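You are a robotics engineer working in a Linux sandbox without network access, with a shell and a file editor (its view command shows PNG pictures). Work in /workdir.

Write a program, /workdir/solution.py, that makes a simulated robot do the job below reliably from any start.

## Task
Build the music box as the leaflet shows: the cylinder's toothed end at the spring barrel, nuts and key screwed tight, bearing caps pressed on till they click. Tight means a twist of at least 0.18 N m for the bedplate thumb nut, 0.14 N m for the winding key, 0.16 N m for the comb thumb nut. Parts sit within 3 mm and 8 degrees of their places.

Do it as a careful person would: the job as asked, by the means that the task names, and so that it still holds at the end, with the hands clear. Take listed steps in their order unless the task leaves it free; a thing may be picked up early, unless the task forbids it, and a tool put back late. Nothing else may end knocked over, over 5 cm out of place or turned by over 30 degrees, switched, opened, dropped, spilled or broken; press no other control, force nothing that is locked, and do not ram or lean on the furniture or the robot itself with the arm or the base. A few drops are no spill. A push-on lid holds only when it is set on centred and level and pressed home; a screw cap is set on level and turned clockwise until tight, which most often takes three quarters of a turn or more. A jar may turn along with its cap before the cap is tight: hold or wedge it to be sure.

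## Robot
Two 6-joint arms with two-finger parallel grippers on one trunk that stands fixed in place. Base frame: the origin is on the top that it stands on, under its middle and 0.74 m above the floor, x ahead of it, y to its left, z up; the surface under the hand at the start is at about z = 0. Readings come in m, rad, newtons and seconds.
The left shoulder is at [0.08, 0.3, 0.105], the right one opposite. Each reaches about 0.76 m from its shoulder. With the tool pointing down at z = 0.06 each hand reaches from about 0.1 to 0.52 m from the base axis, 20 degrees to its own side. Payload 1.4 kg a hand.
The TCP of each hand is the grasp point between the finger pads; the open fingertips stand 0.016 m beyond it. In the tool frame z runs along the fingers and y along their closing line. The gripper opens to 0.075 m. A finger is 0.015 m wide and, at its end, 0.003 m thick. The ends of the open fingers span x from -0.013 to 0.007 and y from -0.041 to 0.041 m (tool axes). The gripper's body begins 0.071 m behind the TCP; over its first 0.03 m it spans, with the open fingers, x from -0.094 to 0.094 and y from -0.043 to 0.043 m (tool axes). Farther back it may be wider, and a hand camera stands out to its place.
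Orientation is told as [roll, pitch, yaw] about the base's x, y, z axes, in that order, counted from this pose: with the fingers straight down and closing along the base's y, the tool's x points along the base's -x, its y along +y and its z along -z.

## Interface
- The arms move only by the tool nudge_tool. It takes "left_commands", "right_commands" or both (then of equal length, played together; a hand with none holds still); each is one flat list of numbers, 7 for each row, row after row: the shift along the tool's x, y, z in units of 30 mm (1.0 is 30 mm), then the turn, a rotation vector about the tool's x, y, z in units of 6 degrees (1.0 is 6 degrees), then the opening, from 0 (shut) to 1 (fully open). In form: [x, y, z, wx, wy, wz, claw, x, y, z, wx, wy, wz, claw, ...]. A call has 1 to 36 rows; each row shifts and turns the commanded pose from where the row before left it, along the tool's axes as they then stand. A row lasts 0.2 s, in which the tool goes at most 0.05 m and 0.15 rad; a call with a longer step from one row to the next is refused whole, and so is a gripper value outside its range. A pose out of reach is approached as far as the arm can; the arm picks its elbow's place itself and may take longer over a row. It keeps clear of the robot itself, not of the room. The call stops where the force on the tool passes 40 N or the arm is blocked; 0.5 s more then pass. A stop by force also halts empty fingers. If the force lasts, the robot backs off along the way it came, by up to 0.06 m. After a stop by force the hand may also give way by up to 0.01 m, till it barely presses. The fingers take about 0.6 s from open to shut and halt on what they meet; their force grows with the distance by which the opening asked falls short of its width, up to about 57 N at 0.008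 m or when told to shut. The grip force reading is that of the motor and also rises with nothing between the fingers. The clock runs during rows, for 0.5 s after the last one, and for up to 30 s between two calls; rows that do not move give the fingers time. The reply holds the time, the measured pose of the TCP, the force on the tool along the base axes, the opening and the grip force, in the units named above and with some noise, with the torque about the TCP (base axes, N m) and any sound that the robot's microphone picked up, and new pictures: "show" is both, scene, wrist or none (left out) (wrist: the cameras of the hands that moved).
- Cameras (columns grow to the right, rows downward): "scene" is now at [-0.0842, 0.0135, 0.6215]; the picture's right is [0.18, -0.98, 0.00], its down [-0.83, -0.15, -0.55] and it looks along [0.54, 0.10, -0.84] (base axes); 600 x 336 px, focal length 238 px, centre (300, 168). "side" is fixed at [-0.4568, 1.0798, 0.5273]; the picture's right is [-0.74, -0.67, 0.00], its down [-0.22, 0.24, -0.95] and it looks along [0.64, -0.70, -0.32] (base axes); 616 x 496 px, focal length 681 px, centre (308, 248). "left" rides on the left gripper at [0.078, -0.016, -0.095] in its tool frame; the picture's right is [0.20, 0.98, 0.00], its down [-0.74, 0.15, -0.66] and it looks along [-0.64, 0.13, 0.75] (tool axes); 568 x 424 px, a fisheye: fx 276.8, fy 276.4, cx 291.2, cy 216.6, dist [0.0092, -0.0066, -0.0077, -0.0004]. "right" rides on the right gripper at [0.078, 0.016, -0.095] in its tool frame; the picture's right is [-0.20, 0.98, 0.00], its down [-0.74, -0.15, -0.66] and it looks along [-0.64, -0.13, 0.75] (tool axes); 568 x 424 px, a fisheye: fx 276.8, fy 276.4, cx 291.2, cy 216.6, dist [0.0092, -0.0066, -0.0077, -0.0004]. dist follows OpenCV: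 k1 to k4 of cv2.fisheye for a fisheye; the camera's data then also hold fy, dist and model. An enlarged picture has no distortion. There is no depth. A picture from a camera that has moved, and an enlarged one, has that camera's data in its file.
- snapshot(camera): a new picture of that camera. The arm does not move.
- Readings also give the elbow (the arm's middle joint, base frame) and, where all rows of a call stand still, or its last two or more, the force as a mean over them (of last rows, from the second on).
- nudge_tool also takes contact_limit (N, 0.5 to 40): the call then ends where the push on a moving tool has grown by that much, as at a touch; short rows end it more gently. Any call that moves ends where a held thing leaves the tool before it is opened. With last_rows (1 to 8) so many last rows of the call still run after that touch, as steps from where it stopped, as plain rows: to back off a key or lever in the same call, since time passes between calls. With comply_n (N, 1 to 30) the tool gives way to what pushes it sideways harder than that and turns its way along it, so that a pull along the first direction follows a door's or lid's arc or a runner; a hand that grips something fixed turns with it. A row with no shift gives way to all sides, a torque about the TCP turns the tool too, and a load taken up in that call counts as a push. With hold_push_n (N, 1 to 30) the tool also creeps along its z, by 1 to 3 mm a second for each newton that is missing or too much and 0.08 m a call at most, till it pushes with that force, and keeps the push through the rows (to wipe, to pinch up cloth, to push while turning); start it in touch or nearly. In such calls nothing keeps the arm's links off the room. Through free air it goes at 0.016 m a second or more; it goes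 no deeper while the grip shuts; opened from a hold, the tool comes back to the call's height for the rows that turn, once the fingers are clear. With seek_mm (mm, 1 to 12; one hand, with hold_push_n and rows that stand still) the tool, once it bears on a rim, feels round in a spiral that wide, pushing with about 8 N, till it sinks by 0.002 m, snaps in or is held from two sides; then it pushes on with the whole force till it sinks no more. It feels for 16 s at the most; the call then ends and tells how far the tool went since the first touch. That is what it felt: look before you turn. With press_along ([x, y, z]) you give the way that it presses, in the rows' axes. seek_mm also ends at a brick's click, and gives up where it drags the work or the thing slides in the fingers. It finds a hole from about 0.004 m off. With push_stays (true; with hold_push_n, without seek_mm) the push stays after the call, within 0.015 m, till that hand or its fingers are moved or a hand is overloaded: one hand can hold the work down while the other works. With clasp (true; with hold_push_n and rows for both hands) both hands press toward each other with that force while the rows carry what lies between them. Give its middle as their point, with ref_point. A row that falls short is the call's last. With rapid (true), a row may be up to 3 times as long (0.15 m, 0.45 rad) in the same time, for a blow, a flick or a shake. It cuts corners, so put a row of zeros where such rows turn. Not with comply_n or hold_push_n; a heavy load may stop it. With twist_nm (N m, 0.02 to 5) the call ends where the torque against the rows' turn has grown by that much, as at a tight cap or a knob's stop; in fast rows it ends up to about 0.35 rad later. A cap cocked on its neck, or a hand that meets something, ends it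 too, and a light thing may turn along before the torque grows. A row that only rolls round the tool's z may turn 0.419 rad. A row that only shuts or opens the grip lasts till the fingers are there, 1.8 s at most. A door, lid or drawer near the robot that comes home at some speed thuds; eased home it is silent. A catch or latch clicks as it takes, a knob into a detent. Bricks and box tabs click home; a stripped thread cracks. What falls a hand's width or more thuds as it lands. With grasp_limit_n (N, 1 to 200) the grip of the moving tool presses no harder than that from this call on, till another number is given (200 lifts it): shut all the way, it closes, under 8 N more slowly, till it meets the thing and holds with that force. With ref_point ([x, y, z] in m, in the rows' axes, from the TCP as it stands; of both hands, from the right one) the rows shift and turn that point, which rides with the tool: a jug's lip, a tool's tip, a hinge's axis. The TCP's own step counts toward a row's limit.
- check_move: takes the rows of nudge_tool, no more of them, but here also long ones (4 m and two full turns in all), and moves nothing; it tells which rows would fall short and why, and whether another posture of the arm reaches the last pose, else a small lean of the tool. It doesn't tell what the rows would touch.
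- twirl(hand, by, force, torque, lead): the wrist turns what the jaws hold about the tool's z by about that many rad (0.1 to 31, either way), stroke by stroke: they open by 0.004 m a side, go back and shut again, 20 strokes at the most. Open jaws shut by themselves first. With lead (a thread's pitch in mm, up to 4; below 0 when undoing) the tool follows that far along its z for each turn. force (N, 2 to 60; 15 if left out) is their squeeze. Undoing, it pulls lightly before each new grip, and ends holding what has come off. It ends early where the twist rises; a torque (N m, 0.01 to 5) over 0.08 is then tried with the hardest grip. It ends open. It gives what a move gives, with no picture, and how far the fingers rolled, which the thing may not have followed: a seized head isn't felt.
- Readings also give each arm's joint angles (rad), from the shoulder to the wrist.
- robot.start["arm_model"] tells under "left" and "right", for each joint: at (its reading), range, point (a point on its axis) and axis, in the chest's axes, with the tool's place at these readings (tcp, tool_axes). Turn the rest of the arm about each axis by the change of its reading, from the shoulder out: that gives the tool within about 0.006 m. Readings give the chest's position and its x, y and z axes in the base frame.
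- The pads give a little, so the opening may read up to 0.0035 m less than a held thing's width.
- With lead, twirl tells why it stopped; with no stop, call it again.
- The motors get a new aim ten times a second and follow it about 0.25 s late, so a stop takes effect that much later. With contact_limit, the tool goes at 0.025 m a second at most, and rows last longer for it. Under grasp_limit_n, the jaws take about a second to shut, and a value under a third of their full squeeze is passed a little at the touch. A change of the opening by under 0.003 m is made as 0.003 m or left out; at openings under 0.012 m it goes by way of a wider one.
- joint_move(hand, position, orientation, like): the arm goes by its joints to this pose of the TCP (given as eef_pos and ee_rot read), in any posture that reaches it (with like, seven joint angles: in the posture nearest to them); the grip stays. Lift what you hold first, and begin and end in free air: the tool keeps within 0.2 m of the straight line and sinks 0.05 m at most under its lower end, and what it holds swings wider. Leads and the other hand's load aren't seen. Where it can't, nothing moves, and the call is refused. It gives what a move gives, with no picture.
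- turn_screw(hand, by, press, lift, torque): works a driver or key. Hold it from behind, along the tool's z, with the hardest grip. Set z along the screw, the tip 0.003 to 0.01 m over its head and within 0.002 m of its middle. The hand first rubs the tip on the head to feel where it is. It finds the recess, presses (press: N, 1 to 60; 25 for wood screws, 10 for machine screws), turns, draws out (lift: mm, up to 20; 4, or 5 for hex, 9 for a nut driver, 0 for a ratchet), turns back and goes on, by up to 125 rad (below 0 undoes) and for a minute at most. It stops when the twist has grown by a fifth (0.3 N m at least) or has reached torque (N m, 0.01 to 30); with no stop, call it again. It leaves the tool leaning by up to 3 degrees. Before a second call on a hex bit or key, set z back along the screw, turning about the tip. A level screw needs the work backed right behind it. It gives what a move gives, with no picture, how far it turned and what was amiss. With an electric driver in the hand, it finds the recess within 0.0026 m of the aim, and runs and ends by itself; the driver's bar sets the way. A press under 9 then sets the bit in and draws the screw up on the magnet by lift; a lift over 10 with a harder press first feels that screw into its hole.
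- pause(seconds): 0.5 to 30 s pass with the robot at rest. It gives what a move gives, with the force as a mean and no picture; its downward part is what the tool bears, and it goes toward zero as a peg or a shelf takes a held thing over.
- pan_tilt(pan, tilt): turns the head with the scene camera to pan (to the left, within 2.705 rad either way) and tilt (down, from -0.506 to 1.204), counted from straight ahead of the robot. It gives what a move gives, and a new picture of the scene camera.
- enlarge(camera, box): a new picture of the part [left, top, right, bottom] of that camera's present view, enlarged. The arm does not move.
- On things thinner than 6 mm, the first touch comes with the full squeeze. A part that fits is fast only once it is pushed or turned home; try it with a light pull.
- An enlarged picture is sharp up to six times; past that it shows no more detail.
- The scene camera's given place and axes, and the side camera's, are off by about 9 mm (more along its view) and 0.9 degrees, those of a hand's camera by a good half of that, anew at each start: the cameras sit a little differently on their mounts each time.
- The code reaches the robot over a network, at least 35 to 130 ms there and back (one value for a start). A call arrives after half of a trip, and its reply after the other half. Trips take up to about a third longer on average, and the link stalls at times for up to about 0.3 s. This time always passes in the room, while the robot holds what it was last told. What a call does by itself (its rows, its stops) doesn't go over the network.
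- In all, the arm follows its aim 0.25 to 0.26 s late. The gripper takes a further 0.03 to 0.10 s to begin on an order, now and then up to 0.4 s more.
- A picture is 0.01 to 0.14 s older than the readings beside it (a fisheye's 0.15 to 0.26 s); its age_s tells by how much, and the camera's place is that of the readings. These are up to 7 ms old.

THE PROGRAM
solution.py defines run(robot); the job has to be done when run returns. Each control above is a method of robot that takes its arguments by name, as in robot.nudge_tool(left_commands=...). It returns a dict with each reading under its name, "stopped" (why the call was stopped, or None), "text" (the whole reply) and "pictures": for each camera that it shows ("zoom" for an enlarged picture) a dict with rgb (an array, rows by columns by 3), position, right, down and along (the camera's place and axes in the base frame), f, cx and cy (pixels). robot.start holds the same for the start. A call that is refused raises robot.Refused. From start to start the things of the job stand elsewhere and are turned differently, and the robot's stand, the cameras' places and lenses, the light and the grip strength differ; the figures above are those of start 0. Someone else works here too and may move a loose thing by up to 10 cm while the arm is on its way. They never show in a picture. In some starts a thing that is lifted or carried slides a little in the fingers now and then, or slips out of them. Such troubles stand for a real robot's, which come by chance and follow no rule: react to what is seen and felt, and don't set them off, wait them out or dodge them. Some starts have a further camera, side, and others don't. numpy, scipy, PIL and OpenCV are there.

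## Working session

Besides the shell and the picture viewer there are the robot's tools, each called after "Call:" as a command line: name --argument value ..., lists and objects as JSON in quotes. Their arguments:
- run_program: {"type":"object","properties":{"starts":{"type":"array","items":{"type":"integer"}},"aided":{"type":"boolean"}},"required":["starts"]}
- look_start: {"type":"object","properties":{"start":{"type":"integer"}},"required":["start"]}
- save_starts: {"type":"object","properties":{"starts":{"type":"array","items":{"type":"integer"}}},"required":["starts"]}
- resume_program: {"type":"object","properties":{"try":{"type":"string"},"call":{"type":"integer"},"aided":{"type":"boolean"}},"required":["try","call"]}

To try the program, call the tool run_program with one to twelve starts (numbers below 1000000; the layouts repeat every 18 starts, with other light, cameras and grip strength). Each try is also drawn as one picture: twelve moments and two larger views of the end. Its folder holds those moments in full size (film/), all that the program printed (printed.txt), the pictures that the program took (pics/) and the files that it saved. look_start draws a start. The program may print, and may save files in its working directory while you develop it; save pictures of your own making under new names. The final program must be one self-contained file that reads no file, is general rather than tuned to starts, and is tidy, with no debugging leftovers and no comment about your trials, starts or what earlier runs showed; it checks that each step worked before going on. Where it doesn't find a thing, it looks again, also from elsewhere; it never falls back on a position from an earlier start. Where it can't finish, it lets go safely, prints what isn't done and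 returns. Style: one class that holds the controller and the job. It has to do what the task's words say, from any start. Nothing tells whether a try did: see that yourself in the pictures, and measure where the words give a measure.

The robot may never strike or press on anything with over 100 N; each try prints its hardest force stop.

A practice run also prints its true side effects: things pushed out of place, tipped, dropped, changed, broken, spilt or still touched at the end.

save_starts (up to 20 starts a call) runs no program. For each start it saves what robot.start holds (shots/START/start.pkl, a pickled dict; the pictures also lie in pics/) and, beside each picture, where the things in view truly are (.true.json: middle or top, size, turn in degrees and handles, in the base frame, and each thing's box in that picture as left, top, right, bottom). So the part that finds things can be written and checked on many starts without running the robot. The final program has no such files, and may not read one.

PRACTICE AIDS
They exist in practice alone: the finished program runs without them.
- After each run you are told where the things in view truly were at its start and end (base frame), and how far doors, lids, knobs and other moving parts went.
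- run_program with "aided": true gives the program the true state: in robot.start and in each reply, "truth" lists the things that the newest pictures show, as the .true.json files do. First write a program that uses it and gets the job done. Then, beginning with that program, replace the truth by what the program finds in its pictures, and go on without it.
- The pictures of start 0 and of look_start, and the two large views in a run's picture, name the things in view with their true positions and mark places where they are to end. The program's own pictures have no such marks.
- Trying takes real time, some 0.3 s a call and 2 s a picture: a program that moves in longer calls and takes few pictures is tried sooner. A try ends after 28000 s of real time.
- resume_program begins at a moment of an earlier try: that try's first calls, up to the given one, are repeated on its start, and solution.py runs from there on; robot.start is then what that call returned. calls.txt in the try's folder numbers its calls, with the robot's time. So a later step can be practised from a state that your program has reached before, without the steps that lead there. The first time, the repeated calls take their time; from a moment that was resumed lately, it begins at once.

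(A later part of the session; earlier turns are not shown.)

```bash
cd /workdir && cat src/00_head.py src/10_geo.py src/40_parts.py src/50_core.py
```

```text
"""Builds the music box with two arms.

Every part is found by fitting its outline to the pictures. The same fits feed one Kalman filter that learns how the
arms and cameras differ from their readings. A planner chooses hand, grip and lean for each part, and sets the part
down in between where one grip cannot do. Each step is checked by eye and by feel, and repeated if it did not take.

Lengths are in m, except in the models, which are drawn in mm. A pose is a 4 x 4 matrix.
"""
import functools
import itertools
from types import SimpleNamespace as Record

import cv2
import numpy as np
from scipy.spatial import ConvexHull
from scipy.spatial.transform import Rotation

# ---------------------------------------------------------------------------------------------------- poses

X, Y, Z = AXES = np.eye(3)
MM = 1e-3
DOWN = np.diag([-1.0, 1.0, -1.0])


def turn(vector):
    return cv2.Rodrigues(np.asarray(vector, float))[0]


def turn_vector(R):
    return Rotation.from_matrix(R).as_rotvec()


def spin(axis, angle):
    """Turns about one of the three axes, for an angle or an array of them."""
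    R, i, j = np.zeros(np.shape(angle) + (3, 3)), (axis + 1) % 3, (axis + 2) % 3
    R[..., axis, axis], R[..., j, i], R[..., i, j] = 1, np.sin(angle), -np.sin(angle)
    R[..., i, i] = R[..., j, j] = np.cos(angle)
    return R


def pose(R=AXES, p=(0, 0, 0)):
    M = np.zeros((np.shape(R)[:-2] or np.shape(p)[:-1]) + (4, 4))
    M[..., :3, :3], M[..., :3, 3], M[..., 3, 3] = R, p, 1
    return M


def at(x=0, y=0, z=0, yaw=0.0):
    """A pose from a place in mm and a turn about z."""
    return pose(turn(Z * yaw), np.array([x, y, z]) * MM)


def inv(M):
    return pose(M[:3, :3].T, -M[:3, :3].T @ M[:3, 3])


def apply(M, points):
    return np.asarray(points, float) @ M[:3, :3].T + M[:3, 3]


def shifted(M, step):
    return pose(M[..., :3, :3], M[..., :3, 3] + step)


def nudged(M, twist):
    """M shifted and turned along its own axes."""
    return M @ pose(turn(twist[3:]), twist[:3])


def gap(A, B):
    """The twist that takes A to B, along the axes of A."""
    D = inv(A) @ B
    return np.r_[D[:3, 3], turn_vector(D[:3, :3])]


def adjoint(M):
    """Carries a twist from the frame M into the frame that M is given in."""
    R, out = M[:3, :3], np.zeros((6, 6))
    out[:3, :3] = out[3:, 3:] = R
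    out[:3, 3:] = np.cross(M[:3, 3], R.T).T
    return out


def unit(v):
    return v / (np.linalg.norm(v, axis=-1, keepdims=True) + 1e-12)


def heading(angle):
    return np.array([np.cos(angle), np.sin(angle), 0.0])


def spread(*sigmas):
    return np.diag(np.square(np.hstack(sigmas)))


# ---------------------------------------------------------------------------------------------------- arms

SIDE = {'left': 1, 'right': -1}
WRIST_TO_TCP = np.array([0.044, 0.0, 0.1663])
HAND_BULK = np.array([[62, 0, -124], [-80, 0, -80], [0, 0, -10], [-52, 38, -72], [-52, -38, -72], [-15, 35, -65],
                      [-15, -35, -65]]) * MM
JOINT_LOW = np.array([-2.5, -1.53, 0.45, -1.53, -1.53, -2.05])
JOINT_HIGH = np.array([2.5, 2.05, 3.05, 1.53, 1.53, 2.05])


def arm_foot(hand):
    return np.array([0.06, 0.3 * SIDE[hand], 0.0])


def forward(hand, q):
    """The tool's pose, a point on each joint's axis, and those axes; for one set of angles or a stack of them."""
    q = np.moveaxis(q, -1, 0)
    swing = spin(2, q[0])
    foot = arm_foot(hand) + 0 * swing[..., 0]
    shoulder = foot + swing @ [0.02, 0, 0.105]
    elbow = shoulder + swing @ spin(1, q[1]) @ [0, 0, 0.264]
    knuckle = elbow + swing @ spin(1, q[1] + q[2] - np.pi / 2) @ [0.245, 0, 0.06]
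    pitched = swing @ spin(1, q[1] + q[2] + q[3] - np.pi)
    wrist = knuckle - 0.074 * pitched[..., 2]
    tilted = pitched @ spin(0, q[4])
    R = tilted @ spin(2, q[5]) @ DOWN
    axes = [swing[..., 2], swing[..., 1], swing[..., 1], swing[..., 1], pitched[..., 0], tilted[..., 2]]
    return pose(R, wrist + R @ WRIST_TO_TCP), np.stack([foot, shoulder, elbow, knuckle, wrist, wrist], -2), np.stack(axes, -2)


def jacobian(hand, q):
    """The tool's twist, along its own axes, for a turn of each joint."""
    G, points, axes = forward(hand, q)
    return np.vstack([(np.cross(axes, G[:3, 3] - points) @ G[:3, :3]).T, (axes @ G[:3, :3]).T])


def inverse(hand, G):
    """The joint angles for one tool pose or a stack of them; nan where it is out of reach."""
    R = G[..., :3, :3]
    wrist = G[..., :3, 3] - R @ WRIST_TO_TCP - arm_foot(hand)
    swing = np.arctan2(wrist[..., 1], wrist[..., 0])
    M, c, s = R @ DOWN, np.cos(swing)[..., None], np.sin(swing)[..., None]
    out, across = c * M[..., 0, :] + s * M[..., 1, :], c * M[..., 1, :] - s * M[..., 0, :]
    pitch = np.arctan2(out[..., 2], M[..., 2, 2])
    x = np.hypot(wrist[..., 0], wrist[..., 1]) + 0.074 * np.sin(pitch) - 0.02
    z = wrist[..., 2] + 0.074 * np.cos(pitch) - 0.105
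    upper, fore = 0.264, np.hypot(0.245, 0.06)
    cosine = (x * x + z * z - upper ** 2 - fore ** 2) / (2 * upper * fore)
    bend = np.arccos(np.where(np.abs(cosine) <= 1, cosine, np.nan))
    lift = np.arctan2(x, z) - np.arctan2(fore * np.sin(bend), upper + fore * np.cos(bend))
    elbow = bend + np.arctan2(0.06, 0.245)
    return np.stack([swing, lift, elbow, pitch + np.pi - lift - elbow, np.arcsin(np.clip(-across[..., 2], -1, 1)),
                     np.arctan2(across[..., 0], across[..., 1])], -1)


def joint_room(q):
    """How far the joints are from their limits; below zero where they are past them."""
    return np.nan_to_num(np.minimum(q - JOINT_LOW, JOINT_HIGH - q), nan=-1.0).min(-1)


def comfort(hand, q):
    """The room to the joints' limits, but less for a stretched arm and for a hand near its own upper arm or column."""
    G, points, _ = forward(hand, np.nan_to_num(q))
    corners = HAND_BULK @ np.swapaxes(G[..., :3, :3], -1, -2) + G[..., None, :3, 3]
    room = np.fmin(joint_room(q), 0.3 * (q[..., 2] - JOINT_LOW[2]))
    for start, way, radius in ((1, points[..., 2, :] - points[..., 1, :], 0.085), (0, 0.1 * Z, 0.1)):
        away, way = corners - points[..., start, None, :], way[..., None, :]
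        along = np.clip((away * way).sum(-1) / (way * way).sum(-1), 0, 1)
        room = np.minimum(room, 6 * (np.linalg.norm(away - way * along[..., None], axis=-1).min(-1) - radius))
    return room


def tool_pose(place, yaw, lean=0.0):
    """Fingers down with the camera behind them as seen along yaw; lean tips them toward yaw."""
    return pose(turn(Z * yaw) @ turn(-Y * lean) @ DOWN, place)


def read_pose(reply, hand):
    return pose(Rotation.from_euler('xyz', reply[hand + '_ee_rot']).as_matrix() @ DOWN, reply[hand + '_eef_pos'])


def read_joints(reply, hand):
    """The joint angles that best agree with both the joints' and the tool's readings."""
    a, side, weights = reply[hand + '_joint angles'], SIDE[hand], np.repeat([10.0, 1.0], 3)
    q = np.array([-side * a[0], a[1], a[3], a[4], side * (a[5] - np.pi / 2), side * a[6]])
    J = jacobian(hand, q) * weights[:, None]
    return q + np.linalg.solve(J.T @ J + np.eye(6), J.T @ (weights * gap(forward(hand, q)[0], read_pose(reply, hand))))
# ---------------------------------------------------------------------------------------------------- the parts

FULL_OPENING = 0.075
CLEAR = 0.016
CARRY = 3.0
PITCH = 0.001
TURNING_LEAN = np.radians(14)
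LEANS = (0, 10, -10, 20, -20, 30, -30, 40)
ROW_UNITS = np.repeat([0.03, np.radians(6)], 3)
BACKLASH = np.array([4.5, 1.5, 0.5, 0.7, 1.5, 2.2]) * 1e-3
STIFFNESS = np.array([80.0, 80, 80, 10, 10, 10])
SLACK = np.array([2.5, 2.0, 2.0, 3.0, 2.5, 3.0]) * 1e-3
LINK = np.vstack([AXES, -AXES]) * 55
TABLE = np.stack([*np.meshgrid(np.arange(-0.05, 0.78, 0.005), np.arange(-0.95, 0.95, 0.005), indexing='ij'),
                  np.zeros((166, 380))], -1)

# Colours as log(R / G), log(B / G) and log(G), less those of the table: the middle and the spread of each.
COLOURS = {'wood': ((0.62, 0.05, -0.75), (0.14, 0.14, 0.45)), 'tan': ((0.34, -0.27, -0.1), (0.06, 0.13, 0.4)),
           'orange': ((0.66, -0.55, -0.7), (0.12, 0.22, 0.5)), 'brass': ((0.36, -0.7, -0.3), (0.09, 0.28, 0.6)),
           'red': ((0.8, 0.18, -0.5), (0.15, 0.13, 0.45)), 'black': ((0.12, 0.33, -1.0), (0.09, 0.16, 0.35)),
           'steel': ((0.16, 0.27, 0.25), (0.07, 0.1, 0.35))}


def solid_model(piece, points=None):
    """Adds to a shape the surface points and the bounding sphere that collision checks use."""
    if points is None:
        points = np.vstack([outline_of(piece, eye)[0] for eye in ([1, 0.2, 1], [-0.2, 1, 1])])
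        points = points[np.unique((points / 0.004).round(), axis=0, return_index=True)[1]]
    middle = (points.min(0) + points.max(0)) / 2
    return Record(**vars(piece), points=points, middle=middle, radius=np.linalg.norm(points - middle, axis=1).max())


@functools.cache
def hand_model(width):
    pieces = hand_corners(width)
    tips = [np.linspace(a, b, 5) for piece in pieces[:4] for a, b in zip(piece, piece[4:])]
    return solid_model(join(*map(hull, pieces)), np.unique(np.vstack(pieces + tips), axis=0) * MM)


def distance(model, M, other, N):
    """About how far two solid models are apart, up to 0.05."""
    if np.linalg.norm(apply(M, model.middle) - apply(N, other.middle)) > model.radius + other.radius + 0.05:
        return 0.05
    return min(0.05, clearance(other.solids, apply(inv(N) @ M, model.points)).min(),
               clearance(model.solids, apply(inv(M) @ N, other.points)).min())


def paced(aims, pace):
    """Rows along the poses in aims, all but the first, as long as pace allows, and shorter toward the end."""
    steps = np.array([gap(a, b) for a, b in zip(aims, aims[1:])])
    cost = np.maximum(np.linalg.norm(steps[:, :3], axis=1) / 0.042, np.linalg.norm(steps[:, 3:], axis=1) / 0.135) / pace
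    marks = np.r_[0, np.cumsum(cost + 1e-9)]
    stops = marks[-1] - np.r_[0, 0.3, np.arange(0.9, marks[-1], 1.0)]
    rows = []
    for stop in stops[stops > 0][::-1]:
        k = min(np.searchsorted(marks, stop) - 1, len(steps) - 1)
        rows.append(nudged(aims[k], steps[k] * (stop - marks[k]) / (marks[k + 1] - marks[k])))
    return rows


def fewest_joints(J, miss, scatter=0.0025):
    """The joint steps that best take out miss, where every joint that is moved adds its own scatter."""
    best = (np.inf, None)
    for used in itertools.product((False, True), repeat=6):
        step, columns = np.zeros(6), J[:, list(used)]
        if any(used):
            step[list(used)] = np.linalg.lstsq(columns, miss, rcond=None)[0]
            best = min(best, (np.sum((miss - J @ step) ** 2) + np.sum((scatter * columns) ** 2), step), key=lambda b: b[0])
    return best[1]


FIXTURES = solid_model(join(placed(join(rod(58, 0, 12, 1), rim(58, 12), rod(30, 0, 600, 30)), at(5)),
                            *[placed(join(box((-38, -102, 0), (38, 102, 10), (4, 10, 0)), rod(48, 0, 150, 8)), at(60, y))
                              for y in (-300, 300)]))
LEAFLET = solid_model(box((-235, 140, 0), (235, 260, 330), (20, 4, 14)))


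def yaws(count):
    return pose(spin(2, np.arange(count) * 2 * np.pi / count))


def grips(width, height, ways=(0,), y=0, leans=LEANS, depth=3, final=True):
    """Ways to hold a part by the point at y and height, with the fingertips depth beyond it; final ones may seat it."""
    return [Record(pose=tool_pose(np.array([0, y, height]) * MM, np.radians(way), np.radians(lean)) @ at(z=depth - 16),
                   point=np.array([0, y, height]) * MM, width=width * MM, final=final)
            for way in ways for lean in leans]


def make_things():
    def thing(kind, piece, colour, likes, holds, rests=(at(),), weight=0.0, wobble=0.0):
        """likes: the turns that leave it looking the same; rests: the ways in which it can lie on the table;
        wobble: how far it may be tipped from them."""
        model = solid_model(piece)
        holds = [grip for grip in holds if distance(hand_model(round((grip.width + CLEAR) / MM)), grip.pose, model, at()) > 0]
        return Record(kind=kind, model=model, colour=colour, likes=likes, grips=holds, rests=rests, weight=weight, wobble=wobble,
                      state='lost', host=None, home=None)

    rolls = pose(spin(0, np.radians(np.arange(0, 360, 15))))
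    lying = pose(spin(0, np.pi / 2), np.array([0, 14, 7]) * MM)
    by_wings = grips(42, 21, (90,), leans=(0, 20, -20, -38, 52, 70, -70, 90, -90, 110, -110, 125), depth=5, final=False)
    things = [thing('base', base_shape(), 'wood', yaws(1), [], [at(z=6)]),
              thing('bedplate', bedplate_shape(), 'tan', yaws(1), grips(22, 12, (0, 180), -37), weight=8.0),
              thing('cylinder', cylinder_shape(), 'brass', rolls, grips(30, -3, (0, 180)), [at(z=18.4)]),
              thing('comb', comb_shape(), 'steel', yaws(1), grips(22, 7.5, (0, 180))),
              thing('governor', governor_shape(), 'black', yaws(4), grips(22, 18)),
              thing('barrel', barrel_shape(), 'orange', yaws(24), grips(44, 9)),
              thing('fan', fan_shape(), 'brass', yaws(2), grips(13, 7)),
              thing('key', key_shape(), 'steel', yaws(2), grips(14, 17) + by_wings, [lying, at()], wobble=0.1)]
    for _ in range(2):
        things += [thing('bedplate nut', nut_shape(13.0, 7.3, 3.33), 'black', yaws(24), grips(26, 11)),
                   thing('cap', cap_shape(), 'red', yaws(2), grips(17, 8, (90,)) + grips(35, 8)),
                   thing('comb nut', nut_shape(), 'brass', yaws(24), grips(23, 11))]
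    things += [thing(size + ' bell', bell_shape(radius), 'steel', yaws(24), grips(14, 21))
               for size, radius in (('large', 25), ('middle', 21.5), ('small', 18))]
    for number, one in enumerate(things):
        one.name = (one.kind, number)
    return things


def step(kind, host, seat, depth, torque=0.0, click=False, free=False):
    """One step of the leaflet. depth: how far over its seat a part first meets its host; free: any turn about z will do."""
    return Record(kind=kind, host=host, seat=seat, depth=depth * MM, torque=torque, click=click, free=free,
                  stop=0.006 if torque else 0.004 if click else 0.0, thing=None, rise=None)


def make_steps():
    sides = (-1, 1)
    return [step('bedplate', 'base', at(0, -20, 23), 19.3),
            *[step('bedplate nut', 'base', at(100 * side, -57, 28), 14.3, 0.18) for side in sides],
            step('cylinder', 'bedplate', at(0, 13, 29.3), 19),
            *[step('cap', 'bedplate', at(66 * side, 13, 39), 6, click=True) for side in sides],
            step('comb', 'bedplate', at(0, -37, 28), 24),
            *[step('comb nut', 'bedplate', at(37 * side, -37, 40), 12, 0.16) for side in sides],
            step('governor', 'bedplate', at(101, 27, 5), 8), step('barrel', 'bedplate', at(-101, 27, 5), 37),
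            step('fan', 'governor', at(0, 0, 30), 17, free=True),
            step('key', 'bedplate', at(-101, 27, 29), 13, 0.14, free=True),
            *[step(size + ' bell', 'base', at(x, 67, 69), 28.5) for size, x in (('large', -62), ('middle', 0), ('small', 56))]]
# ---------------------------------------------------------------------------------------------------- the robot
< truncated lines 320-338 >
...p.zeros((2, 6)), sag=np.zeros(6), push=0.0, mount=inv(G) @ camera_pose(self.reading['pictures'][hand]))
        self.believe((hand, 'joints'), spread(0.015, 0.02, 0.02, 0.06, 0.03, 0.05))
        self.believe((hand, 'foot'), spread(0.014, 0.006, 0.006, [0.006] * 3))
        self.believe((hand, 'mount'), spread([0.006] * 3, [0.008] * 3))
        self.believe((hand, 'slack'), spread(SLACK))
        return arm

    # ------------------------------------------------------------------------------------------------ the filter
    # It holds six numbers each for an arm's joint offsets, its foot, its camera's mount and its passing slack, for
    # the scene camera's mount, and for how far each thing lies from where it was first taken to be.

    def believe(self, key, covariance):
        """Starts an entry of the filter afresh."""
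        if key not in self.slots:
            self.slots[key] = slice(len(self.errors), len(self.errors) + 6)
            self.errors, self.doubt = np.pad(self.errors, (0, 6)), np.pad(self.doubt, (0, 6))
        slot = self.slots[key]
        self.errors[slot] = self.doubt[slot, :] = self.doubt[:, slot] = 0
        self.doubt[slot, slot] = covariance

    def error(self, *key):
        return self.errors[self.slots[key if len(key) > 1 else key[0]]]

    def offsets(self, arm):
        return self.error(arm.name, 'joints') + self.error(arm.name, 'slack') - arm.lag

    def tool(self, arm, q=None):
        """Where the tool truly is, now or at the joint readings q."""
        q = arm.q if q is None else q
        return nudged(np.eye(4), self.error(arm.name, 'foot')) @ forward(arm.name, q + self.offsets(arm))[0]

    def joints_for(self, arm, G):
        return inverse(arm.name, inv(nudged(np.eye(4), self.error(arm.name, 'foot'))) @ G) - self.offsets(arm)

    def mount(self, arm):
        return nudged(arm.mount, self.error(arm.name, 'mount'))

    def camera(self, eye):
        return nudged(eye.place, self.error('scene')) if eye is self.head else self.tool(eye) @ self.mount(eye)

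    def place_of(self, thing):
        """Where a thing is. Its home is given in its host's frame: the room, another thing or the camera of a hand."""
        own = nudged(thing.home, self.error(thing.name))
        if thing.host is None:
            return own
        return (self.camera(thing.host) if thing.state == 'held' else self.place_of(thing.host)) @ own

    def in_hand(self, arm):
        return inv(self.tool(arm)) @ self.place_of(arm.held)

    def expect(self, eye, thing):
        """The pose in which a camera should see a thing (None: its own fingers), and how each error would change it."""
        H = np.zeros((6, len(self.errors)))
        seen = inv(self.mount(eye)) if thing is None else inv(self.camera(eye)) @ self.place_of(thing)
        carrier = thing
        while carrier is not None and carrier is not eye:
            H[:, self.slots[carrier.name]] = adjoint(inv(self.place_of(thing)) @ self.place_of(carrier))
            carrier = carrier.host
        if carrier is None:
            H[:, self.slots['scene' if eye is self.head else (eye.name, 'mount')]] = -adjoint(inv(seen))
        if carrier is None and thing is not None and eye is not self.head:
            joints = -adjoint(inv(self.mount(eye) @ seen)) @ jacobian(eye.name, eye.q + self.offsets(eye))
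            H[:, self.slots[eye.name, 'joints']] = H[:, self.slots[eye.name, 'slack']] = joints
            H[:, self.slots[eye.name, 'foot']] = -adjoint(inv(self.place_of(thing)))
        return seen, H

    def learn(self, eye, thing, fit, noise):
        """Takes a fitted pose into the filter."""
        before = self.errors.copy()
        for _ in range(3):
            seen, H = self.expect(eye, thing)
            gain = self.doubt @ H.T @ np.linalg.inv(np.eye(6) + fit.information @ (H @ self.doubt @ H.T + noise))
            self.errors = before + gain @ (fit.information @ (gap(seen, fit.pose) + H @ (self.errors - before)) + fit.pull)
        self.doubt -= gain @ fit.information @ H @ self.doubt
        self.doubt = (self.doubt + self.doubt.T) / 2

    def put(self, thing, M, shift, swing, host=None, level=(0.0003, 0.003)):
        """Notes that a thing rests at about M, on the table or on its host."""
        axes = adjoint(pose(M[:3, :3].T))
        thing.host, thing.home, thing.state = host, M, 'loose' if host is None else 'fitted'
        rocking = spread([0] * 5, thing.wobble * (M[2, 2] < 0.5))
        self.believe(thing.name, axes @ spread(shift, shift, level[0], level[1], level[1], swing) @ axes.T + rocking)

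    # ------------------------------------------------------------------------------------------------ calls

    def call(self, name, **arguments):
        reply = getattr(self.robot, name)(**arguments)
        if 'left_eef_pos' in reply:
            self.reading, self.snapped = reply, self.snapped or 'snap' in reply['text'].partition('heard:')[2].split('\n')[0]
            for arm in self.arms.values():
                self.follow(arm, read_joints(reply, arm.name))
        for eye in (self.head, *self.arms.values()):
            if eye.name in reply.get('pictures', {}):
                eye.view = make_view(reply['pictures'][eye.name])
                eye.place = camera_pose(reply['pictures'][eye.name])
        return reply

    def follow(self, arm, q):
        """Keeps the play in the gears and the passing slack in step with the readings."""
        step = q - arm.q
        arm.q, arm.lag = q, np.clip(arm.lag + step, -BACKLASH, BACKLASH)
        kept = np.exp(-np.linalg.norm(step) / 0.4 - 0.15 * (np.abs(step) > 0.002))
        slot = self.slots[arm.name, 'slack']
        self.errors[slot] *= kept
        self.doubt[slot, :] *= kept[:, None]
        self.doubt[:, slot] *= kept
        self.doubt[slot, slot] += spread(SLACK * np.sqrt(1 - kept ** 2))

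    def resync(self, arm):
        """Makes the commanded pose known by setting it to the reading; that of the other arm is then no longer known.
        If it is refused, the next move goes by the reading."""
        hand, arm.aim, arm.sag, self.synced = arm.name, read_pose(self.reading, arm.name), np.zeros(6), None
        try:
            self.call('joint_move', hand=hand, position=list(self.reading[hand + '_eef_pos']),
                      orientation=list(self.reading[hand + '_ee_rot']), like=list(self.reading[hand + '_joint angles']))
            self.synced = arm
        except self.robot.Refused:
            pass

    def rows(self, arm, aims):
        numbers = []
        for before, aim in zip([arm.aim, *aims], aims):
            numbers += [*map(float, gap(before, aim) / ROW_UNITS), float(arm.opening)]
        return numbers

    def play(self, arm, aims, look=False, **options):
        """Runs the commanded poses, one a row. False if the arm was stopped or fell short."""
        aims = list(aims) + list(aims[-1:] or [arm.aim]) * (3 if look or not aims else 0)
        for first in range(0, len(aims), 36):
            part = aims[first:first + 36]
            reply = self.call('nudge_tool', show='wrist' if look and first + 36 >= len(aims) else 'none',
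                              **{arm.name + '_commands': self.rows(arm, part)}, **options)
            arm.aim = part[-1]
            if reply['stopped'] or 'out of reach' in reply['text']:
                self.resync(arm)
                if look:
                    self.call('snapshot', camera=arm.name)
                return False
        return True

    # ------------------------------------------------------------------------------------------------ moving

    def friction(self, arm, q):
        """How far each joint's aim has to lead it for it to turn forward (first row) and backward (second row)."""
        _, points, _ = forward(arm.name, q)
        reach = (points[2:4] - points[1]) @ heading(q[0])
        load = abs(reach @ [12.0, 21.0])
        ahead = np.array([6.5, 3 + 1.5 * load, 14, 13, 13.5, 14])
        behind = np.array([6.5, 3 + 3.1 * load, 20.5, 14, 14, 14])
        return np.array([ahead, -behind]) * 1e-3 + arm.trim

    def sag(self, arm, q):
        """How far each joint's aim has to lead it to bear what the hand holds, or to press it down."""
        if not arm.held:
            return np.zeros(6)
        G, points, axes = forward(arm.name, q)
        centre = apply(G @ self.in_hand(arm), arm.held.model.middle)
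        return np.cross(axes, centre - points)[:, 2] * (arm.held.weight - arm.push) / STIFFNESS

    def drive(self, arm, route, pace=1.0, look=False, free=True, **options):
        """Takes the joints through the readings in route, leading each one by its friction and its load. Moves that
        are free of contact correct that lead."""
        if not np.isfinite(route).all():
            return False
        if self.synced is not arm:
            self.resync(arm)
        lead, q, aims = inverse(arm.name, arm.aim) - arm.q - arm.sag, arm.q, [arm.aim]
        start, way = arm.q, np.zeros(6)
        for goal in route:
            moving = np.abs(goal - q) > 5e-4
            way = np.where(moving, np.sign(goal - q), way)
            lead, arm.sag = np.where(moving, np.where(way > 0, *self.friction(arm, goal)), lead), self.sag(arm, goal)
            aims.append(forward(arm.name, np.clip(goal + lead + arm.sag, JOINT_LOW, JOINT_HIGH))[0])
            q = goal
        done = self.play(arm, paced(aims, pace), look, **options)
        if done and free and self.synced is arm:
            short = np.clip(q - arm.q, -0.012, 0.012) * (way != 0)
            moved = np.abs(arm.q - start) > 0.001
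            arm.trim += short * np.where(np.array([way > 0, way < 0]), np.where(moved, 0.6, 1.0), 0.15)
            arm.trim = arm.trim.clip(-0.03, 0.03)
        return done

    def settle(self, arm, goal, point=np.zeros(3), within=(0.001, 0.001, 0.001, 0.015, 0.015, 0.015), tries=5, look=False):
        """Brings the tool to goal, moving as few joints as will do. point rides with the tool and is what has to be
        within the given bounds, along and about the axes of the room."""
        if not np.isfinite(goal).all():
            return np.inf
        for attempt in range(tries + 1):
            G = self.tool(arm)
            frame = adjoint(pose(G[:3, :3], -G[:3, :3] @ point)) / np.array(within)[:, None]
            miss, J = frame @ gap(G, goal), frame @ jacobian(arm.name, arm.q)
            if not np.abs(miss).max() > 1 or attempt == tries:
                break
            if not self.drive(arm, [arm.q + fewest_joints(J, miss)], 0.4):
                break
        if look:
            self.play(arm, [], look=True)
        return np.abs(miss).max()

    def line_to(self, arm, goal, start=None):
        """Joint readings along the straight way to goal."""
        start = self.tool(arm) if start is None else start
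        step, swing = goal[:3, 3] - start[:3, 3], turn_vector(goal[:3, :3] @ start[:3, :3].T)
        count = int(max(np.linalg.norm(step) / 0.012, np.linalg.norm(swing) / 0.1)) + 1
        return [self.joints_for(arm, pose(turn(swing * k / count) @ start[:3, :3], start[:3, 3] + step * k / count))
                for k in range(1, count + 1)]

    def raised(self, arm, q, height):
        """Joint readings for the same pose with the TCP at least at height, drawn in as far as that needs."""
        G = self.tool(arm, q)
        if G[2, 3] >= height:
            return q
        lifted = np.array([shifted(G, Z * (height - G[2, 3]) - heading(q[0]) * back) for back in np.arange(0, 0.3, 0.005)])
        options = self.joints_for(arm, lifted)
        return options[np.argmax(np.minimum(joint_room(options), 0.03))]

    def travel(self, arm, goal, look=False):
        """Moves to goal, up, across and down, as low as is safely clear of everything."""
        end, world, best = self.joints_for(arm, goal), self.world(), (-1.0, None)
        low = min(self.tool(arm)[2, 3], goal[2, 3])
        if joint_room(end) < -0.02:
            return False
        for height in [low] + [h for h in (0.07, 0.09, 0.11, 0.13, 0.15, 0.18, 0.22) if h > low]:
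            count = int(np.abs(end - arm.q).max() / 0.06) + 2
            across = [self.raised(arm, q, height) for q in np.linspace(arm.q, end, count)]
            up, down = ([self.raised(arm, q, h) for h in np.arange(z, height, 0.012)[1:]]
                        for q, z in ((arm.q, self.tool(arm)[2, 3]), (end, goal[2, 3])))
            route = up + across + down[::-1] + [end]
            if joint_room(np.array(route)).min() < -0.02:
                continue
            room = np.array([self.room(arm, self.tool(arm, q), world) for q in route])
            away = np.array([np.abs(q - [arm.q, end]).max(1) for q in route]) * 0.1
            margin = (room - np.minimum(0.022, (away + room[[0, -1]] - 0.003).min(1))).min()
            if margin > best[0]:
                best = (margin, route)
            if margin >= 0:
                break
        if best[1] is None:
            return False
        return self.drive(arm, best[1], 0.6 if arm.held else 1.0, look)

    def grip(self, arm, width, look=False, **options):
        """Opens or shuts the fingers to width."""
        arm.opening = float(np.clip(width / FULL_OPENING, 0, 1))
        self.play(arm, [arm.aim] * 2, look, **options)

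    def width(self, arm):
        return self.reading[arm.name + '_grip_width']

    def park(self, arm, swing=1.2):
        goal = tool_pose(arm_foot(arm.name) + 0.3 * heading(swing * SIDE[arm.name]) + 0.15 * Z, swing * SIDE[arm.name], 0.2)
        if np.linalg.norm(gap(self.tool(arm), goal)[:3]) > 0.05:
            self.travel(arm, goal)

    # ------------------------------------------------------------------------------------------------ keeping clear

    def world(self, without=()):
        """The solids and the surface points of what the hand must not touch."""
        pieces = [Record(place=np.eye(4), model=FIXTURES)]
        if self.base.state != 'lost':
            pieces.append(Record(place=self.place_of(self.base), model=LEAFLET))
        pieces += [Record(place=self.place_of(thing), model=thing.model) for thing in self.things
                   if thing.state in ('loose', 'fitted') and not any(thing is other for other in without)]
        return pieces

    def room(self, arm, G, world, width=None, floor=True):
        """The least distance of the hand at G, and of what it holds, from the things in world and from the table."""
        movers = [(G, hand_model(round((arm.opening * FULL_OPENING if width is None else width) / MM)))]
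        if arm.held:
            movers[0] = G, hand_model(round(self.width(arm) / MM))
            movers.append((G @ self.in_hand(arm), arm.held.model))
        least = min(apply(M, model.points)[:, 2].min() for M, model in movers) if floor else 1.0
        return min(least, *[distance(model, M, piece.model, piece.place) for M, model in movers for piece in world])
```

```bash
cd /workdir && sed -n 1,24p src/50_core.py; cat src/70_plan.py src/90_job.py
```

```text
# ---------------------------------------------------------------------------------------------------- the robot


class MusicBoxBuilder:
    """The controller and the job."""

    def __init__(self, robot):
        self.robot, self.reading, self.snapped, self.synced = robot, robot.start, False, None
        self.slots, self.errors, self.doubt = {}, np.zeros(0), np.zeros((0, 0))
        self.arms = {hand: self.make_arm(hand) for hand in SIDE}
        self.head = Record(name='scene', view=None, place=camera_pose(robot.start['pictures']['scene']))
        self.believe('scene', spread([0.009] * 3, [0.016] * 3))
        self.things, self.steps, self.failures = make_things(), make_steps(), []
        self.base, self.bedplate = self.things[:2]
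        self.table_colour, self.table_map = {}, np.zeros(TABLE.shape[:2])

    def make_arm(self, hand):
        G = read_pose(self.reading, hand)
        arm = Record(name=hand, q=read_joints(self.reading, hand), aim=G, opening=1.0, held=None, view=None, lag=np.zeros(6),
                     trim=np.zeros((2, 6)), sag=np.zeros(6), push=0.0, mount=inv(G) @ camera_pose(self.reading['pictures'][hand]))
        self.believe((hand, 'joints'), spread(0.015, 0.02, 0.02, 0.06, 0.03, 0.05))
        self.believe((hand, 'foot'), spread(0.014, 0.006, 0.006, [0.006] * 3))
        self.believe((hand, 'mount'), spread([0.006] * 3, [0.008] * 3))
        self.believe((hand, 'slack'), spread(SLACK))
    # ------------------------------------------------------------------------------------------------ planning

    def first(self, kind):
        return next(thing for thing in self.things if thing.kind == kind)

    def seats(self, step, thing):
        """All the poses in which a thing would sit right, in its host's frame."""
        return step.seat @ (yaws(24) if step.free else thing.likes)

    def at_rest(self, thing):
        """Where a thing lies, leaving out how far it is tipped."""
        M = self.place_of(thing)
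        up = max((like[:3, :3] @ rest[2, :3] for rest in thing.rests for like in thing.likes), key=lambda up: up @ M[2, :3])
        return M @ pose(turn(np.cross(up, M[2, :3])))

    def effort(self, grasps, places, steps):
        """How awkward it is to hold a thing at places, by grasp and by arm, where the hand also has to make each of
        the given steps from there. Infinite where it cannot be done."""
        G = places[..., None, :, :] @ np.array(grasps)
        lowest = (G[..., 2, :3] @ hand_model(40).points.T).min(-1) + G[..., 2, 3]
        usable = (lowest > 0.0005) & (G[..., 2, 2] < -0.5)
        out = np.full((*usable.shape, 2), np.inf)
        G = G[usable]
        for number, arm in enumerate(self.arms.values()):
            joints = [self.joints_for(arm, M) for M in (G, *[move(G) for move in steps])]
            room = np.min([comfort(arm.name, q) for q in joints], axis=0)
            cost = np.where(room > 0.02, 0.1 / room.clip(0.02) + 0.5 * joints[0][:, 4] ** 2 + 6 * (1 + G[:, 2, 2]), np.inf)
            for _, M in [failure for failure in self.failures if failure[0] is arm]:
                cost += 3 * np.exp(-np.square((G - M)[:, :3] / [0.4, 0.4, 0.4, 0.03]).sum((1, 2)))
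            out[usable, number] = cost
        return out.reshape(*usable.shape[:-1], -1)

    def crowding(self, thing, grip, place, seated):
        """A cost that grows as the open hand comes near other things, with the thing held at place."""
        G, world = place @ grip.pose, self.world([thing])
        hand = hand_model(round(min(grip.width + CLEAR, FULL_OPENING) / MM))
        room = min(distance(hand, G, piece.model, piece.place) for piece in world)
        if not seated:
            room = min(room, *[distance(thing.model, place, piece.model, piece.place) + 0.004 for piece in world])
        if room < 0.0002:
            return np.inf
        return max(0, 0.005 / room - 0.5) + max(0, 3 - 100 * distance(hand, G, FIXTURES, at()))

    def seating(self, step, grasps, seats):
        return 1.5 * self.effort(grasps, seats, [lambda G: shifted(G, Z * (step.depth + 0.01))])

    def best_seat(self, arm, step, width):
        """Which of its seats suits the held thing best, as it lies in the fingers; None if none will do."""
        grip = Record(pose=inv(self.in_hand(arm)), width=width)
        seats = self.place_of(self.first(step.host)) @ self.seats(step, arm.held)
        costs = self.seating(step, [grip.pose], seats)[:, list(self.arms).index(arm.name)]
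        costs = [cost + self.crowding(arm.held, grip, seat, True) if np.isfinite(cost) else cost for cost, seat in zip(costs, seats)]
        return int(np.argmin(costs)) if np.isfinite(min(costs)) else None

    def free_places(self, thing):
        """Poses in which a thing could be set down for a while."""
        bare = (cv2.medianBlur(self.table_map.astype(np.float32), 5) > 0.5) & (TABLE[..., 0] > 0.06)
        bare = cv2.distanceTransform(bare.astype(np.uint8), cv2.DIST_L2, 3)
        spots, room = TABLE[::6, ::6].reshape(-1, 3), bare[::6, ::6].ravel() * 0.005
        for piece in self.world([thing]):
            room = np.minimum(room, clearance(piece.model.solids, apply(inv(piece.place), spots + 0.008 * Z)))
        out = np.array([np.linalg.norm(spots - arm_foot(hand), axis=1) for hand in SIDE])
        good = (room > 0.6 * thing.model.radius + 0.02) & (out.min(0) > 0.18) & (out.min(0) < 0.46)
        order = np.argsort(-(np.minimum(room, 0.07) + 0.05 * (out.max(0) < 0.5) - 0.1 * np.abs(out.min(0) - 0.33))[good])
        turns = yaws(1 if len(thing.likes) > 8 and thing.kind != 'cylinder' else 12)
        return [pose(p=spot) @ swing @ rest for spot in spots[good][order[:90]] for swing in turns for rest in thing.rests]

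    def plan(self, step, thing, relays=()):
        """The cheapest way from where a thing lies to its seat, as a cost and a list of carries. It may be set down
        at the relays, to be taken up in another way or by the other hand."""
        seats = self.place_of(self.first(step.host)) @ self.seats(step, thing)
        lying = np.array([self.at_rest(thing), *relays])[:, None] @ thing.likes
        holds = [(grip, arm) for grip in thing.grips for arm in self.arms.values()]
        places, grasps = [*lying, seats], [grip.pose for grip in thing.grips]
        costs = [*self.effort(grasps, lying, [lambda G: G @ at(z=-35), lambda G: shifted(G, 0.012 * Z)]),
                 self.seating(step, grasps, seats) + [0 if grip.final else np.inf for grip, _ in holds]]
        for cost, place in zip(costs, lying[:, 0, :3, 3]):
            cost += np.linalg.norm(place - lying[0, 0, :3, 3]) + np.linalg.norm(place - seats[0, :3, 3])
        least, checked = np.array([cost.min(0) for cost in costs]), set()
        while True:
            ahead, choices = least[-1], []
            for _ in range(2 if relays else 0):
                onward = least[:-1] + CARRY + ahead
                via = np.vstack([least[:-1] + onward.min(1)[:, None], least[-1]])
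                via[0] = np.inf
                ahead, choices = via.min(0), [(via.argmin(0), onward.argmin(1)), *choices]
            total = least[0] + CARRY + ahead
            if not np.isfinite(total.min()):
                return np.inf, []
            hold, start, visits = total.argmin(), 0, []
            for ends, next_holds in [*choices, (np.full(len(holds), len(lying)), None)]:
                visits += [(place, costs[place][:, hold].argmin(), hold) for place in (start, ends[hold])]
                if ends[hold] == len(lying):
                    break
                start, hold = ends[hold], next_holds[ends[hold]]
            if checked.issuperset(visits):
                return total.min(), [Record(grip=holds[hold][0], arm=holds[hold][1], like=thing.likes[like], variant=variant,
                                            goal=places[end][variant], last=end == len(lying))
                                     for (_, like, hold), (end, variant, _) in zip(visits[::2], visits[1::2])]
            for place, like, hold in set(visits) - checked:
                grip = holds[hold][0]
                costs[place][like, hold] += self.crowding(thing, grip, places[place][like], place == len(lying))
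                least[place] = costs[place].min(0)
                checked.add((place, like, hold))

    def choose(self, step):
        """The loose thing to use for a step, and its carries."""
        things = [thing for thing in self.things if thing.kind == step.kind and thing.state == 'loose']
        plans = [(*self.plan(step, thing), thing) for thing in things]
        if min(plan[0] for plan in plans) > 10:
            plans = [(*self.plan(step, thing, self.free_places(thing)), thing) for thing in things]
        _, carries, thing = min(plans, key=lambda plan: plan[0])
        return thing, carries

    # ------------------------------------------------------------------------------------------------ the job

    def do(self, step):
        """Carries out one step of the leaflet. False if it could not be done."""
        for attempt in range(10):
            step.thing, carries = self.choose(step)
            if not self.take(step.thing, carries[0]):
                continue
            if not carries[0].last:
                self.set_down(carries[0])
            else:
                return self.insert(step, carries[0]) and (not step.torque or self.screw(step))
        return False
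```

```bash
cd /workdir && cat src/80_act.py
```

```text
    # ------------------------------------------------------------------------------------------------ handling

    def middle(self, thing):
        return apply(self.place_of(thing), thing.model.middle)

    def blur(self, arm, thing):
        """How far a thing may be from where the hand's camera expects it."""
        H = self.expect(arm, thing)[1][:3]
        return np.sqrt(np.trace(H @ self.doubt @ H.T))

    def study(self, arm, thing):
        """Measures a thing in the picture that was just taken, and enlarged."""
        close = self.zoom(arm, self.middle(thing), max(0.00014, thing.model.radius / 260))
        if self.measure(arm, thing, close):
            return True
        self.put(thing, self.place_of(thing), 0.007, 0.1, level=(0.003, 0.01))
        return self.measure(arm, thing, close, 0.6)

    def clear_way(self, arm):
        for other in self.arms.values():
            if other is not arm:
                self.park(other)

    def take(self, thing, carry):
        """Picks a thing up. False if the plan has to be made again."""
        arm, grip = carry.arm, carry.grip
        self.clear_way(arm)
        arm.opening = min(1.0, (grip.width + CLEAR) / FULL_OPENING)
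        planned = self.at_rest(thing)
        for back in (75, 32)[int(self.blur(arm, thing) < 0.005):]:
            if not self.travel(arm, self.at_rest(thing) @ carry.like @ grip.pose @ at(z=-back), look=True):
                return self.failed(arm, planned @ carry.like @ grip.pose)
            if not self.study(arm, thing):
                thing.state = 'lost'
                return False
        goal = self.at_rest(thing) @ carry.like @ grip.pose
        if joint_room(self.joints_for(arm, goal)) < 0:
            return self.failed(arm, goal)
        self.settle(arm, goal @ at(z=-28), within=(0.003, 0.003, 0.005, 0.04, 0.04, 0.04), tries=2)
        hover = self.hover(arm, goal)
        self.drive(arm, self.line_to(arm, hover), 0.5)
        self.settle(arm, hover, 0.013 * Z, (0.0012, 0.0012, 0.002, 0.02, 0.02, 0.03), tries=3)
        self.dip(arm, (self.tool(arm) - goal)[2, 3])
        before = self.tool(arm)
        self.grip(arm, 0)
        if abs(self.width(arm) + 0.0015 - grip.width) > 0.004:
            self.let_go(arm, grip.width)
            return self.failed(arm, goal)
        self.hold(arm, thing, inv(before) @ self.place_of(thing), carry.like @ grip.pose)
        self.drive(arm, self.line_to(arm, shifted(self.tool(arm), 0.02 * Z)), 0.4, look=True, free=False)
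        return self.still_held(arm)

    def failed(self, arm, G):
        """Remembers a pose of the tool that did not work, so that later plans avoid it."""
        self.failures.append((arm, G))
        return False

    def hold(self, arm, thing, in_hand, grip):
        """Notes that the fingers have centred and squared a thing between them."""
        miss = gap(np.eye(4), in_hand @ grip) * [1, 0, 1, 0, 1, 0]
        thing.host, thing.state, arm.held, arm.grasp = arm, 'held', thing, grip
        thing.home = inv(self.mount(arm)) @ nudged(np.eye(4), miss) @ inv(grip)
        self.error(thing.name)[:] = 0
        self.loosen(arm, 1.0)

    def loosen(self, arm, factor):
        """Allows for the held thing to lie differently in the fingers."""
        thing, frame = arm.held, adjoint(arm.grasp @ at(z=10))
        thing.home = nudged(thing.home, self.error(thing.name))
        self.believe(thing.name, frame @ spread(0.0015 * factor, 0.0004, 0.0015 * factor, 0.015, 0.025 * factor, 0.015) @ frame.T
                     + spread([0] * 5, thing.wobble))

    def still_held(self, arm, close=None):
        """Measures the held thing in the fingers; gives it up for lost if it is not there."""
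        thing = arm.held
        if self.width(arm) > 0.005:
            close = close or self.zoom(arm, self.middle(thing), max(0.00012, thing.model.radius / 260))
            for factor in (2, 5, None):
                if self.measure(arm, thing, close):
                    return True
                if factor:
                    self.loosen(arm, factor)
        self.put(thing, self.place_of(thing), 0.03, 0.3)
        thing.state, arm.held = 'lost', None
        return False

    def let_go(self, arm, width, back=0.03):
        """Opens the fingers and draws them off."""
        arm.held = None
        self.grip(arm, width + CLEAR)
        self.drive(arm, self.line_to(arm, self.tool(arm) @ at(z=-back / MM)), 0.5, look=True, free=False)

    def seat_pose(self, step, variant):
        return self.place_of(self.first(step.host)) @ self.seats(step, step.thing)[variant]

    def sight(self, arm, step, variant):
        """Measures the held thing and its host in one picture."""
        close = self.zoom(arm, apply(self.seat_pose(step, variant), Z * step.depth), 0.00016)
        hosts = [self.base] + [thing for thing in (self.bedplate, self.first('governor')) if thing.state == 'fitted']
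        seen = [self.measure(arm, host, close, 0.4) for host in hosts if host.kind != 'governor' or step.host == 'governor']
        return self.still_held(arm, close) and any(seen)

    def offset(self, arm, seat):
        """How far the held thing is from its seat, along and about the axes of the room."""
        M = self.place_of(arm.held)
        return np.r_[M[:3, 3] - seat[:3, 3], turn_vector(M[:3, :3] @ seat[:3, :3].T)]

    def shoulder_step(self, arm, depth):
        """The turn of the shoulder that sinks the TCP by depth."""
        G, points, _ = forward(arm.name, arm.q)
        return np.eye(6)[1] * depth / ((G[:3, 3] - points[1]) @ heading(arm.q[0]))

    def hover(self, arm, goal):
        """The pose just over goal from which the shoulder alone leads there; the other joints then stay as they are."""
        return self.tool(arm, self.joints_for(arm, goal) - self.shoulder_step(arm, 0.005))

    def dip(self, arm, depth):
        self.drive(arm, [arm.q + self.shoulder_step(arm, depth)], 0.3, free=False)

    def line_up(self, arm, step, variant, beyond):
        """Holds the part just over its seat, or beyond it as the camera looks, so that the shoulder alone will lower
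        it into the mouth. False if that cannot be seen to be so."""
        size = arm.held.model.radius
        within = np.r_[0.0006, 0.0006, 0.0015, [min(0.025, 0.002 / size)] * 2, 0.0007 / size]
        if len(arm.held.likes) > 8 and arm.held.kind != 'cylinder' or step.free:
            within[5] = 0.08
        for attempt in range(5):
            if not self.sight(arm, step, variant):
                return False
            inside, seat = self.in_hand(arm), self.seat_pose(step, variant)
            aside = beyond * unit((seat - self.camera(arm))[:3, 3] * [1, 1, 0])
            goal, before = self.hover(arm, shifted(seat, aside + Z * (step.depth - 0.001)) @ inv(inside)), arm.q
            miss = self.settle(arm, goal, inside[:3, 3], within)
            if attempt and np.abs(arm.q - before).max() < 0.008 * attempt and miss < 1 + 0.3 * attempt:
                return True
            self.play(arm, [], look=True)
        return miss < 4

    def lower(self, arm, step, variant):
        """Lets the lined-up part down. True if it went as far as it should without force."""
        seat, mouth = self.seat_pose(step, variant), max(step.depth - 0.004, step.stop + 0.002)
        self.dip(arm, self.offset(arm, seat)[2] - max(step.stop - 0.001, step.depth - 0.007))
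        if self.offset(arm, seat)[2] > mouth and all(self.bear(arm, arm.held.weight + force, seat) > mouth for force in (3, 6)):
            return False
        if step.click:
            return True
        arm.push = 0
        goal = shifted(seat, self.offset(arm, seat)[:3] * [0.5, 0.5, 0] + Z * (step.stop - 0.002))
        self.drive(arm, self.line_to(arm, goal @ inv(self.in_hand(arm))), 0.25, free=False)
        return any(self.bear(arm, arm.held.weight + force, seat) < step.stop + 0.002 for force in (3, 6, 9))

    def bear(self, arm, force, seat):
        """Presses the held part down with about force, and gives its height over the seat."""
        arm.push = force
        self.drive(arm, [arm.q], 0.15, free=False)
        return self.offset(arm, seat)[2]

    def press(self, arm, seat):
        """Presses a cap harder and harder until it clicks."""
        for force in (6, 10, 14, 18, 22, 26, 30, 35):
            if self.snapped:
                break
            self.bear(arm, force, seat)
        return self.snapped

    def insert(self, step, carry):
        """Takes the held part to its seat and leaves it there. True if it is seen to sit right."""
        arm, thing, variant = carry.arm, step.thing, self.best_seat(carry.arm, step, carry.grip.width)
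        if variant is None or not self.travel(arm, shifted(self.seat_pose(step, variant), Z * (step.depth + 0.01))
                                              @ inv(self.in_hand(arm)), look=True):
            return False
        for beyond in np.array([0, 0, 1.2, -1.2, 2.4, -2.4]) * MM:
            if not self.line_up(arm, step, variant, beyond):
                return False
            seat = self.seat_pose(step, variant)
            self.snapped = False
            down = self.lower(arm, step, variant) and (not step.click or self.press(arm, seat))
            if arm.push:
                self.bear(arm, thing.weight if down else 0, seat)
            arm.push = 0
            if down:
                break
            self.drive(arm, self.line_to(arm, shifted(seat, Z * (step.depth + 0.012)) @ inv(self.in_hand(arm))), 0.3, True, False)
        else:
            return False
        host = self.first(step.host)
        self.put(thing, shifted(self.seats(step, thing)[variant], Z * step.stop), 0.001, 0.03, host, (0.0015, 0.02))
        self.let_go(arm, carry.grip.width)
        return self.sits(arm, step)

    def sits(self, arm, step, rise=None):
        """Whether the part shows on its seat, or the given height over it, in the picture that was just taken."""
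        thing = step.thing
        close = self.zoom(arm, self.middle(thing), max(0.00016, thing.model.radius / 260))
        for host in (self.base, self.bedplate):
            if host is not thing:
                self.measure(arm, host, close, 0.4)
        if not self.measure(arm, thing, close, 0.4):
            return False
        M = inv(self.place_of(thing.host)) @ self.place_of(thing)
        step.rise = M[2, 3] - step.seat[2, 3]
        swing = np.linalg.norm(M[:3, :3] - self.seats(step, thing)[:, :3, :3], axis=(1, 2)).min() / np.sqrt(2)
        askew = np.linalg.norm(M[:2, 2]) if len(self.seats(step, thing)) > 8 and thing.kind != 'cylinder' else swing
        return np.linalg.norm((M - step.seat)[:2, 3]) < 0.0025 and step.rise < step.stop + 0.002 and askew < 0.14

    def set_down(self, carry):
        """Puts the held thing on the table."""
        arm, thing = carry.arm, carry.arm.held
        self.travel(arm, shifted(carry.goal, 0.014 * Z) @ inv(self.in_hand(arm)), look=True)
        if not self.still_held(arm):
            return
        self.settle(arm, shifted(carry.goal, 0.008 * Z) @ inv(self.in_hand(arm)), within=(0.004, 0.004, 0.003, 0.02, 0.02, 0.06))
        goal = shifted(carry.goal, self.offset(arm, carry.goal)[:3] * [1, 1, 0])
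        self.drive(arm, self.line_to(arm, shifted(goal, -0.003 * Z) @ inv(self.in_hand(arm))), 0.2, free=False)
        if thing.weight:
            self.bear(arm, thing.weight, goal)
        arm.push = 0
        self.put(thing, goal, 0.003, 0.08)
        self.let_go(arm, carry.grip.width)
        if not self.study(arm, thing):
            thing.state = 'lost'

    # ------------------------------------------------------------------------------------------------ screwing

    def turning_pose(self, thing, yaw):
        """The tool on a nut or key, leaning so that the wrist is over the thread."""
        return tool_pose(apply(self.place_of(thing), thing.grips[0].point), yaw, TURNING_LEAN) @ at(z=-13)

    def arc(self, arm, thing):
        """The longest run of yaws, clockwise, through which a hand can turn a thing."""
        toward = np.arctan2(*(self.middle(thing) - arm_foot(arm.name))[1::-1])
        options, world = toward + np.arange(2.0, -2.01, -0.1), self.world([thing])
        poses = np.array([self.turning_pose(thing, yaw) for yaw in options])
        good = np.minimum(*[comfort(arm.name, self.joints_for(arm, shifted(poses, z * Z))) for z in (0, 0.02)]) > 0.06
        good[good] = [self.room(arm, G, world, thing.grips[0].width + 0.01) > 0.002 for G in poses[good]]
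        runs = [list(run) for fine, run in itertools.groupby(range(len(good)), good.__getitem__) if fine]
        return options[max(runs, key=len, default=[])]

    def roll(self, arm, thing, yaws, pace, lift=0.0, **options):
        """Takes the tool round a thing through the yaws, first rising by lift."""
        poses = [shifted(self.turning_pose(thing, yaw), lift * Z) for yaw in yaws]
        if lift:
            self.drive(arm, self.line_to(arm, poses[0]), 0.7, free=False)
        route = self.joints_for(arm, np.array(poses))
        return self.drive(arm, route, pace, free=False, **options, **({'rapid': True} if pace > 1 else {}))

    def yaw_of(self, arm, near):
        G = self.tool(arm)
        return near + np.angle(complex(G[1, 1], -G[0, 1]) * np.exp(-1j * near))

    def twist(self, arm):
        return self.reading[arm.name + '_torque'][2]

    def stroke_start(self, thing, arc):
        """The yaw at which to grip next: the arc's first, or the first one in line with the wings of the key."""
        if thing.kind != 'key':
            return arc[0]
        wings = np.arctan2(*self.place_of(thing)[1::-1, 0])
        return arc[0] + 0.15 - (arc[0] + 0.15 - wings) % np.pi

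    def screw(self, step):
        """Turns a nut or the key home, stroke by stroke. True once it has borne well over its torque on its seat."""
        thing, width = step.thing, step.thing.grips[0].width
        arm, arc = max([(arm, self.arc(arm, thing)) for arm in self.arms.values()], key=lambda pair: len(pair[1]))
        self.clear_way(arm)
        arm.opening, lift, yaw = (width + 0.014) / FULL_OPENING, 0.02 * (thing.kind == 'key'), None
        for stroke in range(int(70 / max(1.0, 0.1 * len(arc)))):
            look, start = lift or stroke % 3 == 0 or step.rise < 0.0015, self.stroke_start(thing, arc)
            if yaw is None:
                self.travel(arm, shifted(self.turning_pose(thing, start), 0.02 * Z), look=True)
            else:
                self.roll(arm, thing, np.linspace(yaw, start, 30), 3, lift, look=look)
            if look:
                self.put(thing, nudged(thing.home, self.error(thing.name)), 0.0004, 0.15, thing.host, (0.002, 0.01))
                if not self.sits(arm, step):
                    return False
                start = self.stroke_start(thing, arc)
            if lift or yaw is None:
                self.settle(arm, shifted(self.turning_pose(thing, start), 0.02 * Z), within=(0.003, 0.003, 0.005, 0.05, 0.05, 0.1))
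                self.drive(arm, self.line_to(arm, self.turning_pose(thing, start)), 0.7)
            self.settle(arm, self.turning_pose(thing, start), within=(0.003, 0.003, 0.002, 0.04, 0.04, 0.2), tries=3)
            self.grip(arm, 0)
            start, near = self.yaw_of(arm, start), step.rise < 0.0012
            end = start - np.pi if lift and start - np.pi > arc[-1] else arc[-1]
            free = self.roll(arm, thing, np.linspace(start, end, 30)[1:], 0.8 if near else 3, twist_nm=0.25)
            tight = near and not free and self.tighten(arm, thing, self.yaw_of(arm, arc.mean()), arc[-1], step.torque + 0.2)
            yaw = self.yaw_of(arm, arc.mean())
            sunk = (start - yaw) / (2 * np.pi) * PITCH
            step.rise, thing.home = step.rise - sunk, nudged(thing.home, self.error(thing.name)) @ at(0, 0, -sunk / MM, yaw - start)
            self.error(thing.name)[:] = 0
            if tight:
                self.let_go(arm, width - 0.002)
                return self.sits(arm, step) and step.rise < 0.0012
            self.grip(arm, width + 0.014)
        return False

    def tighten(self, arm, thing, start, end, torque):
        """Turns on in small steps until the wrist has felt torque twice running."""
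        felt = []
        for yaw in np.arange(start, end - 0.1, -0.06)[1:14]:
            self.roll(arm, thing, [yaw], 0.6)
            felt.append(self.twist(arm))
            if min(felt[-2:]) > torque and len(felt) > 1:
                self.roll(arm, thing, [self.yaw_of(arm, yaw) + 0.01], 0.6)
                return True
        return False
```

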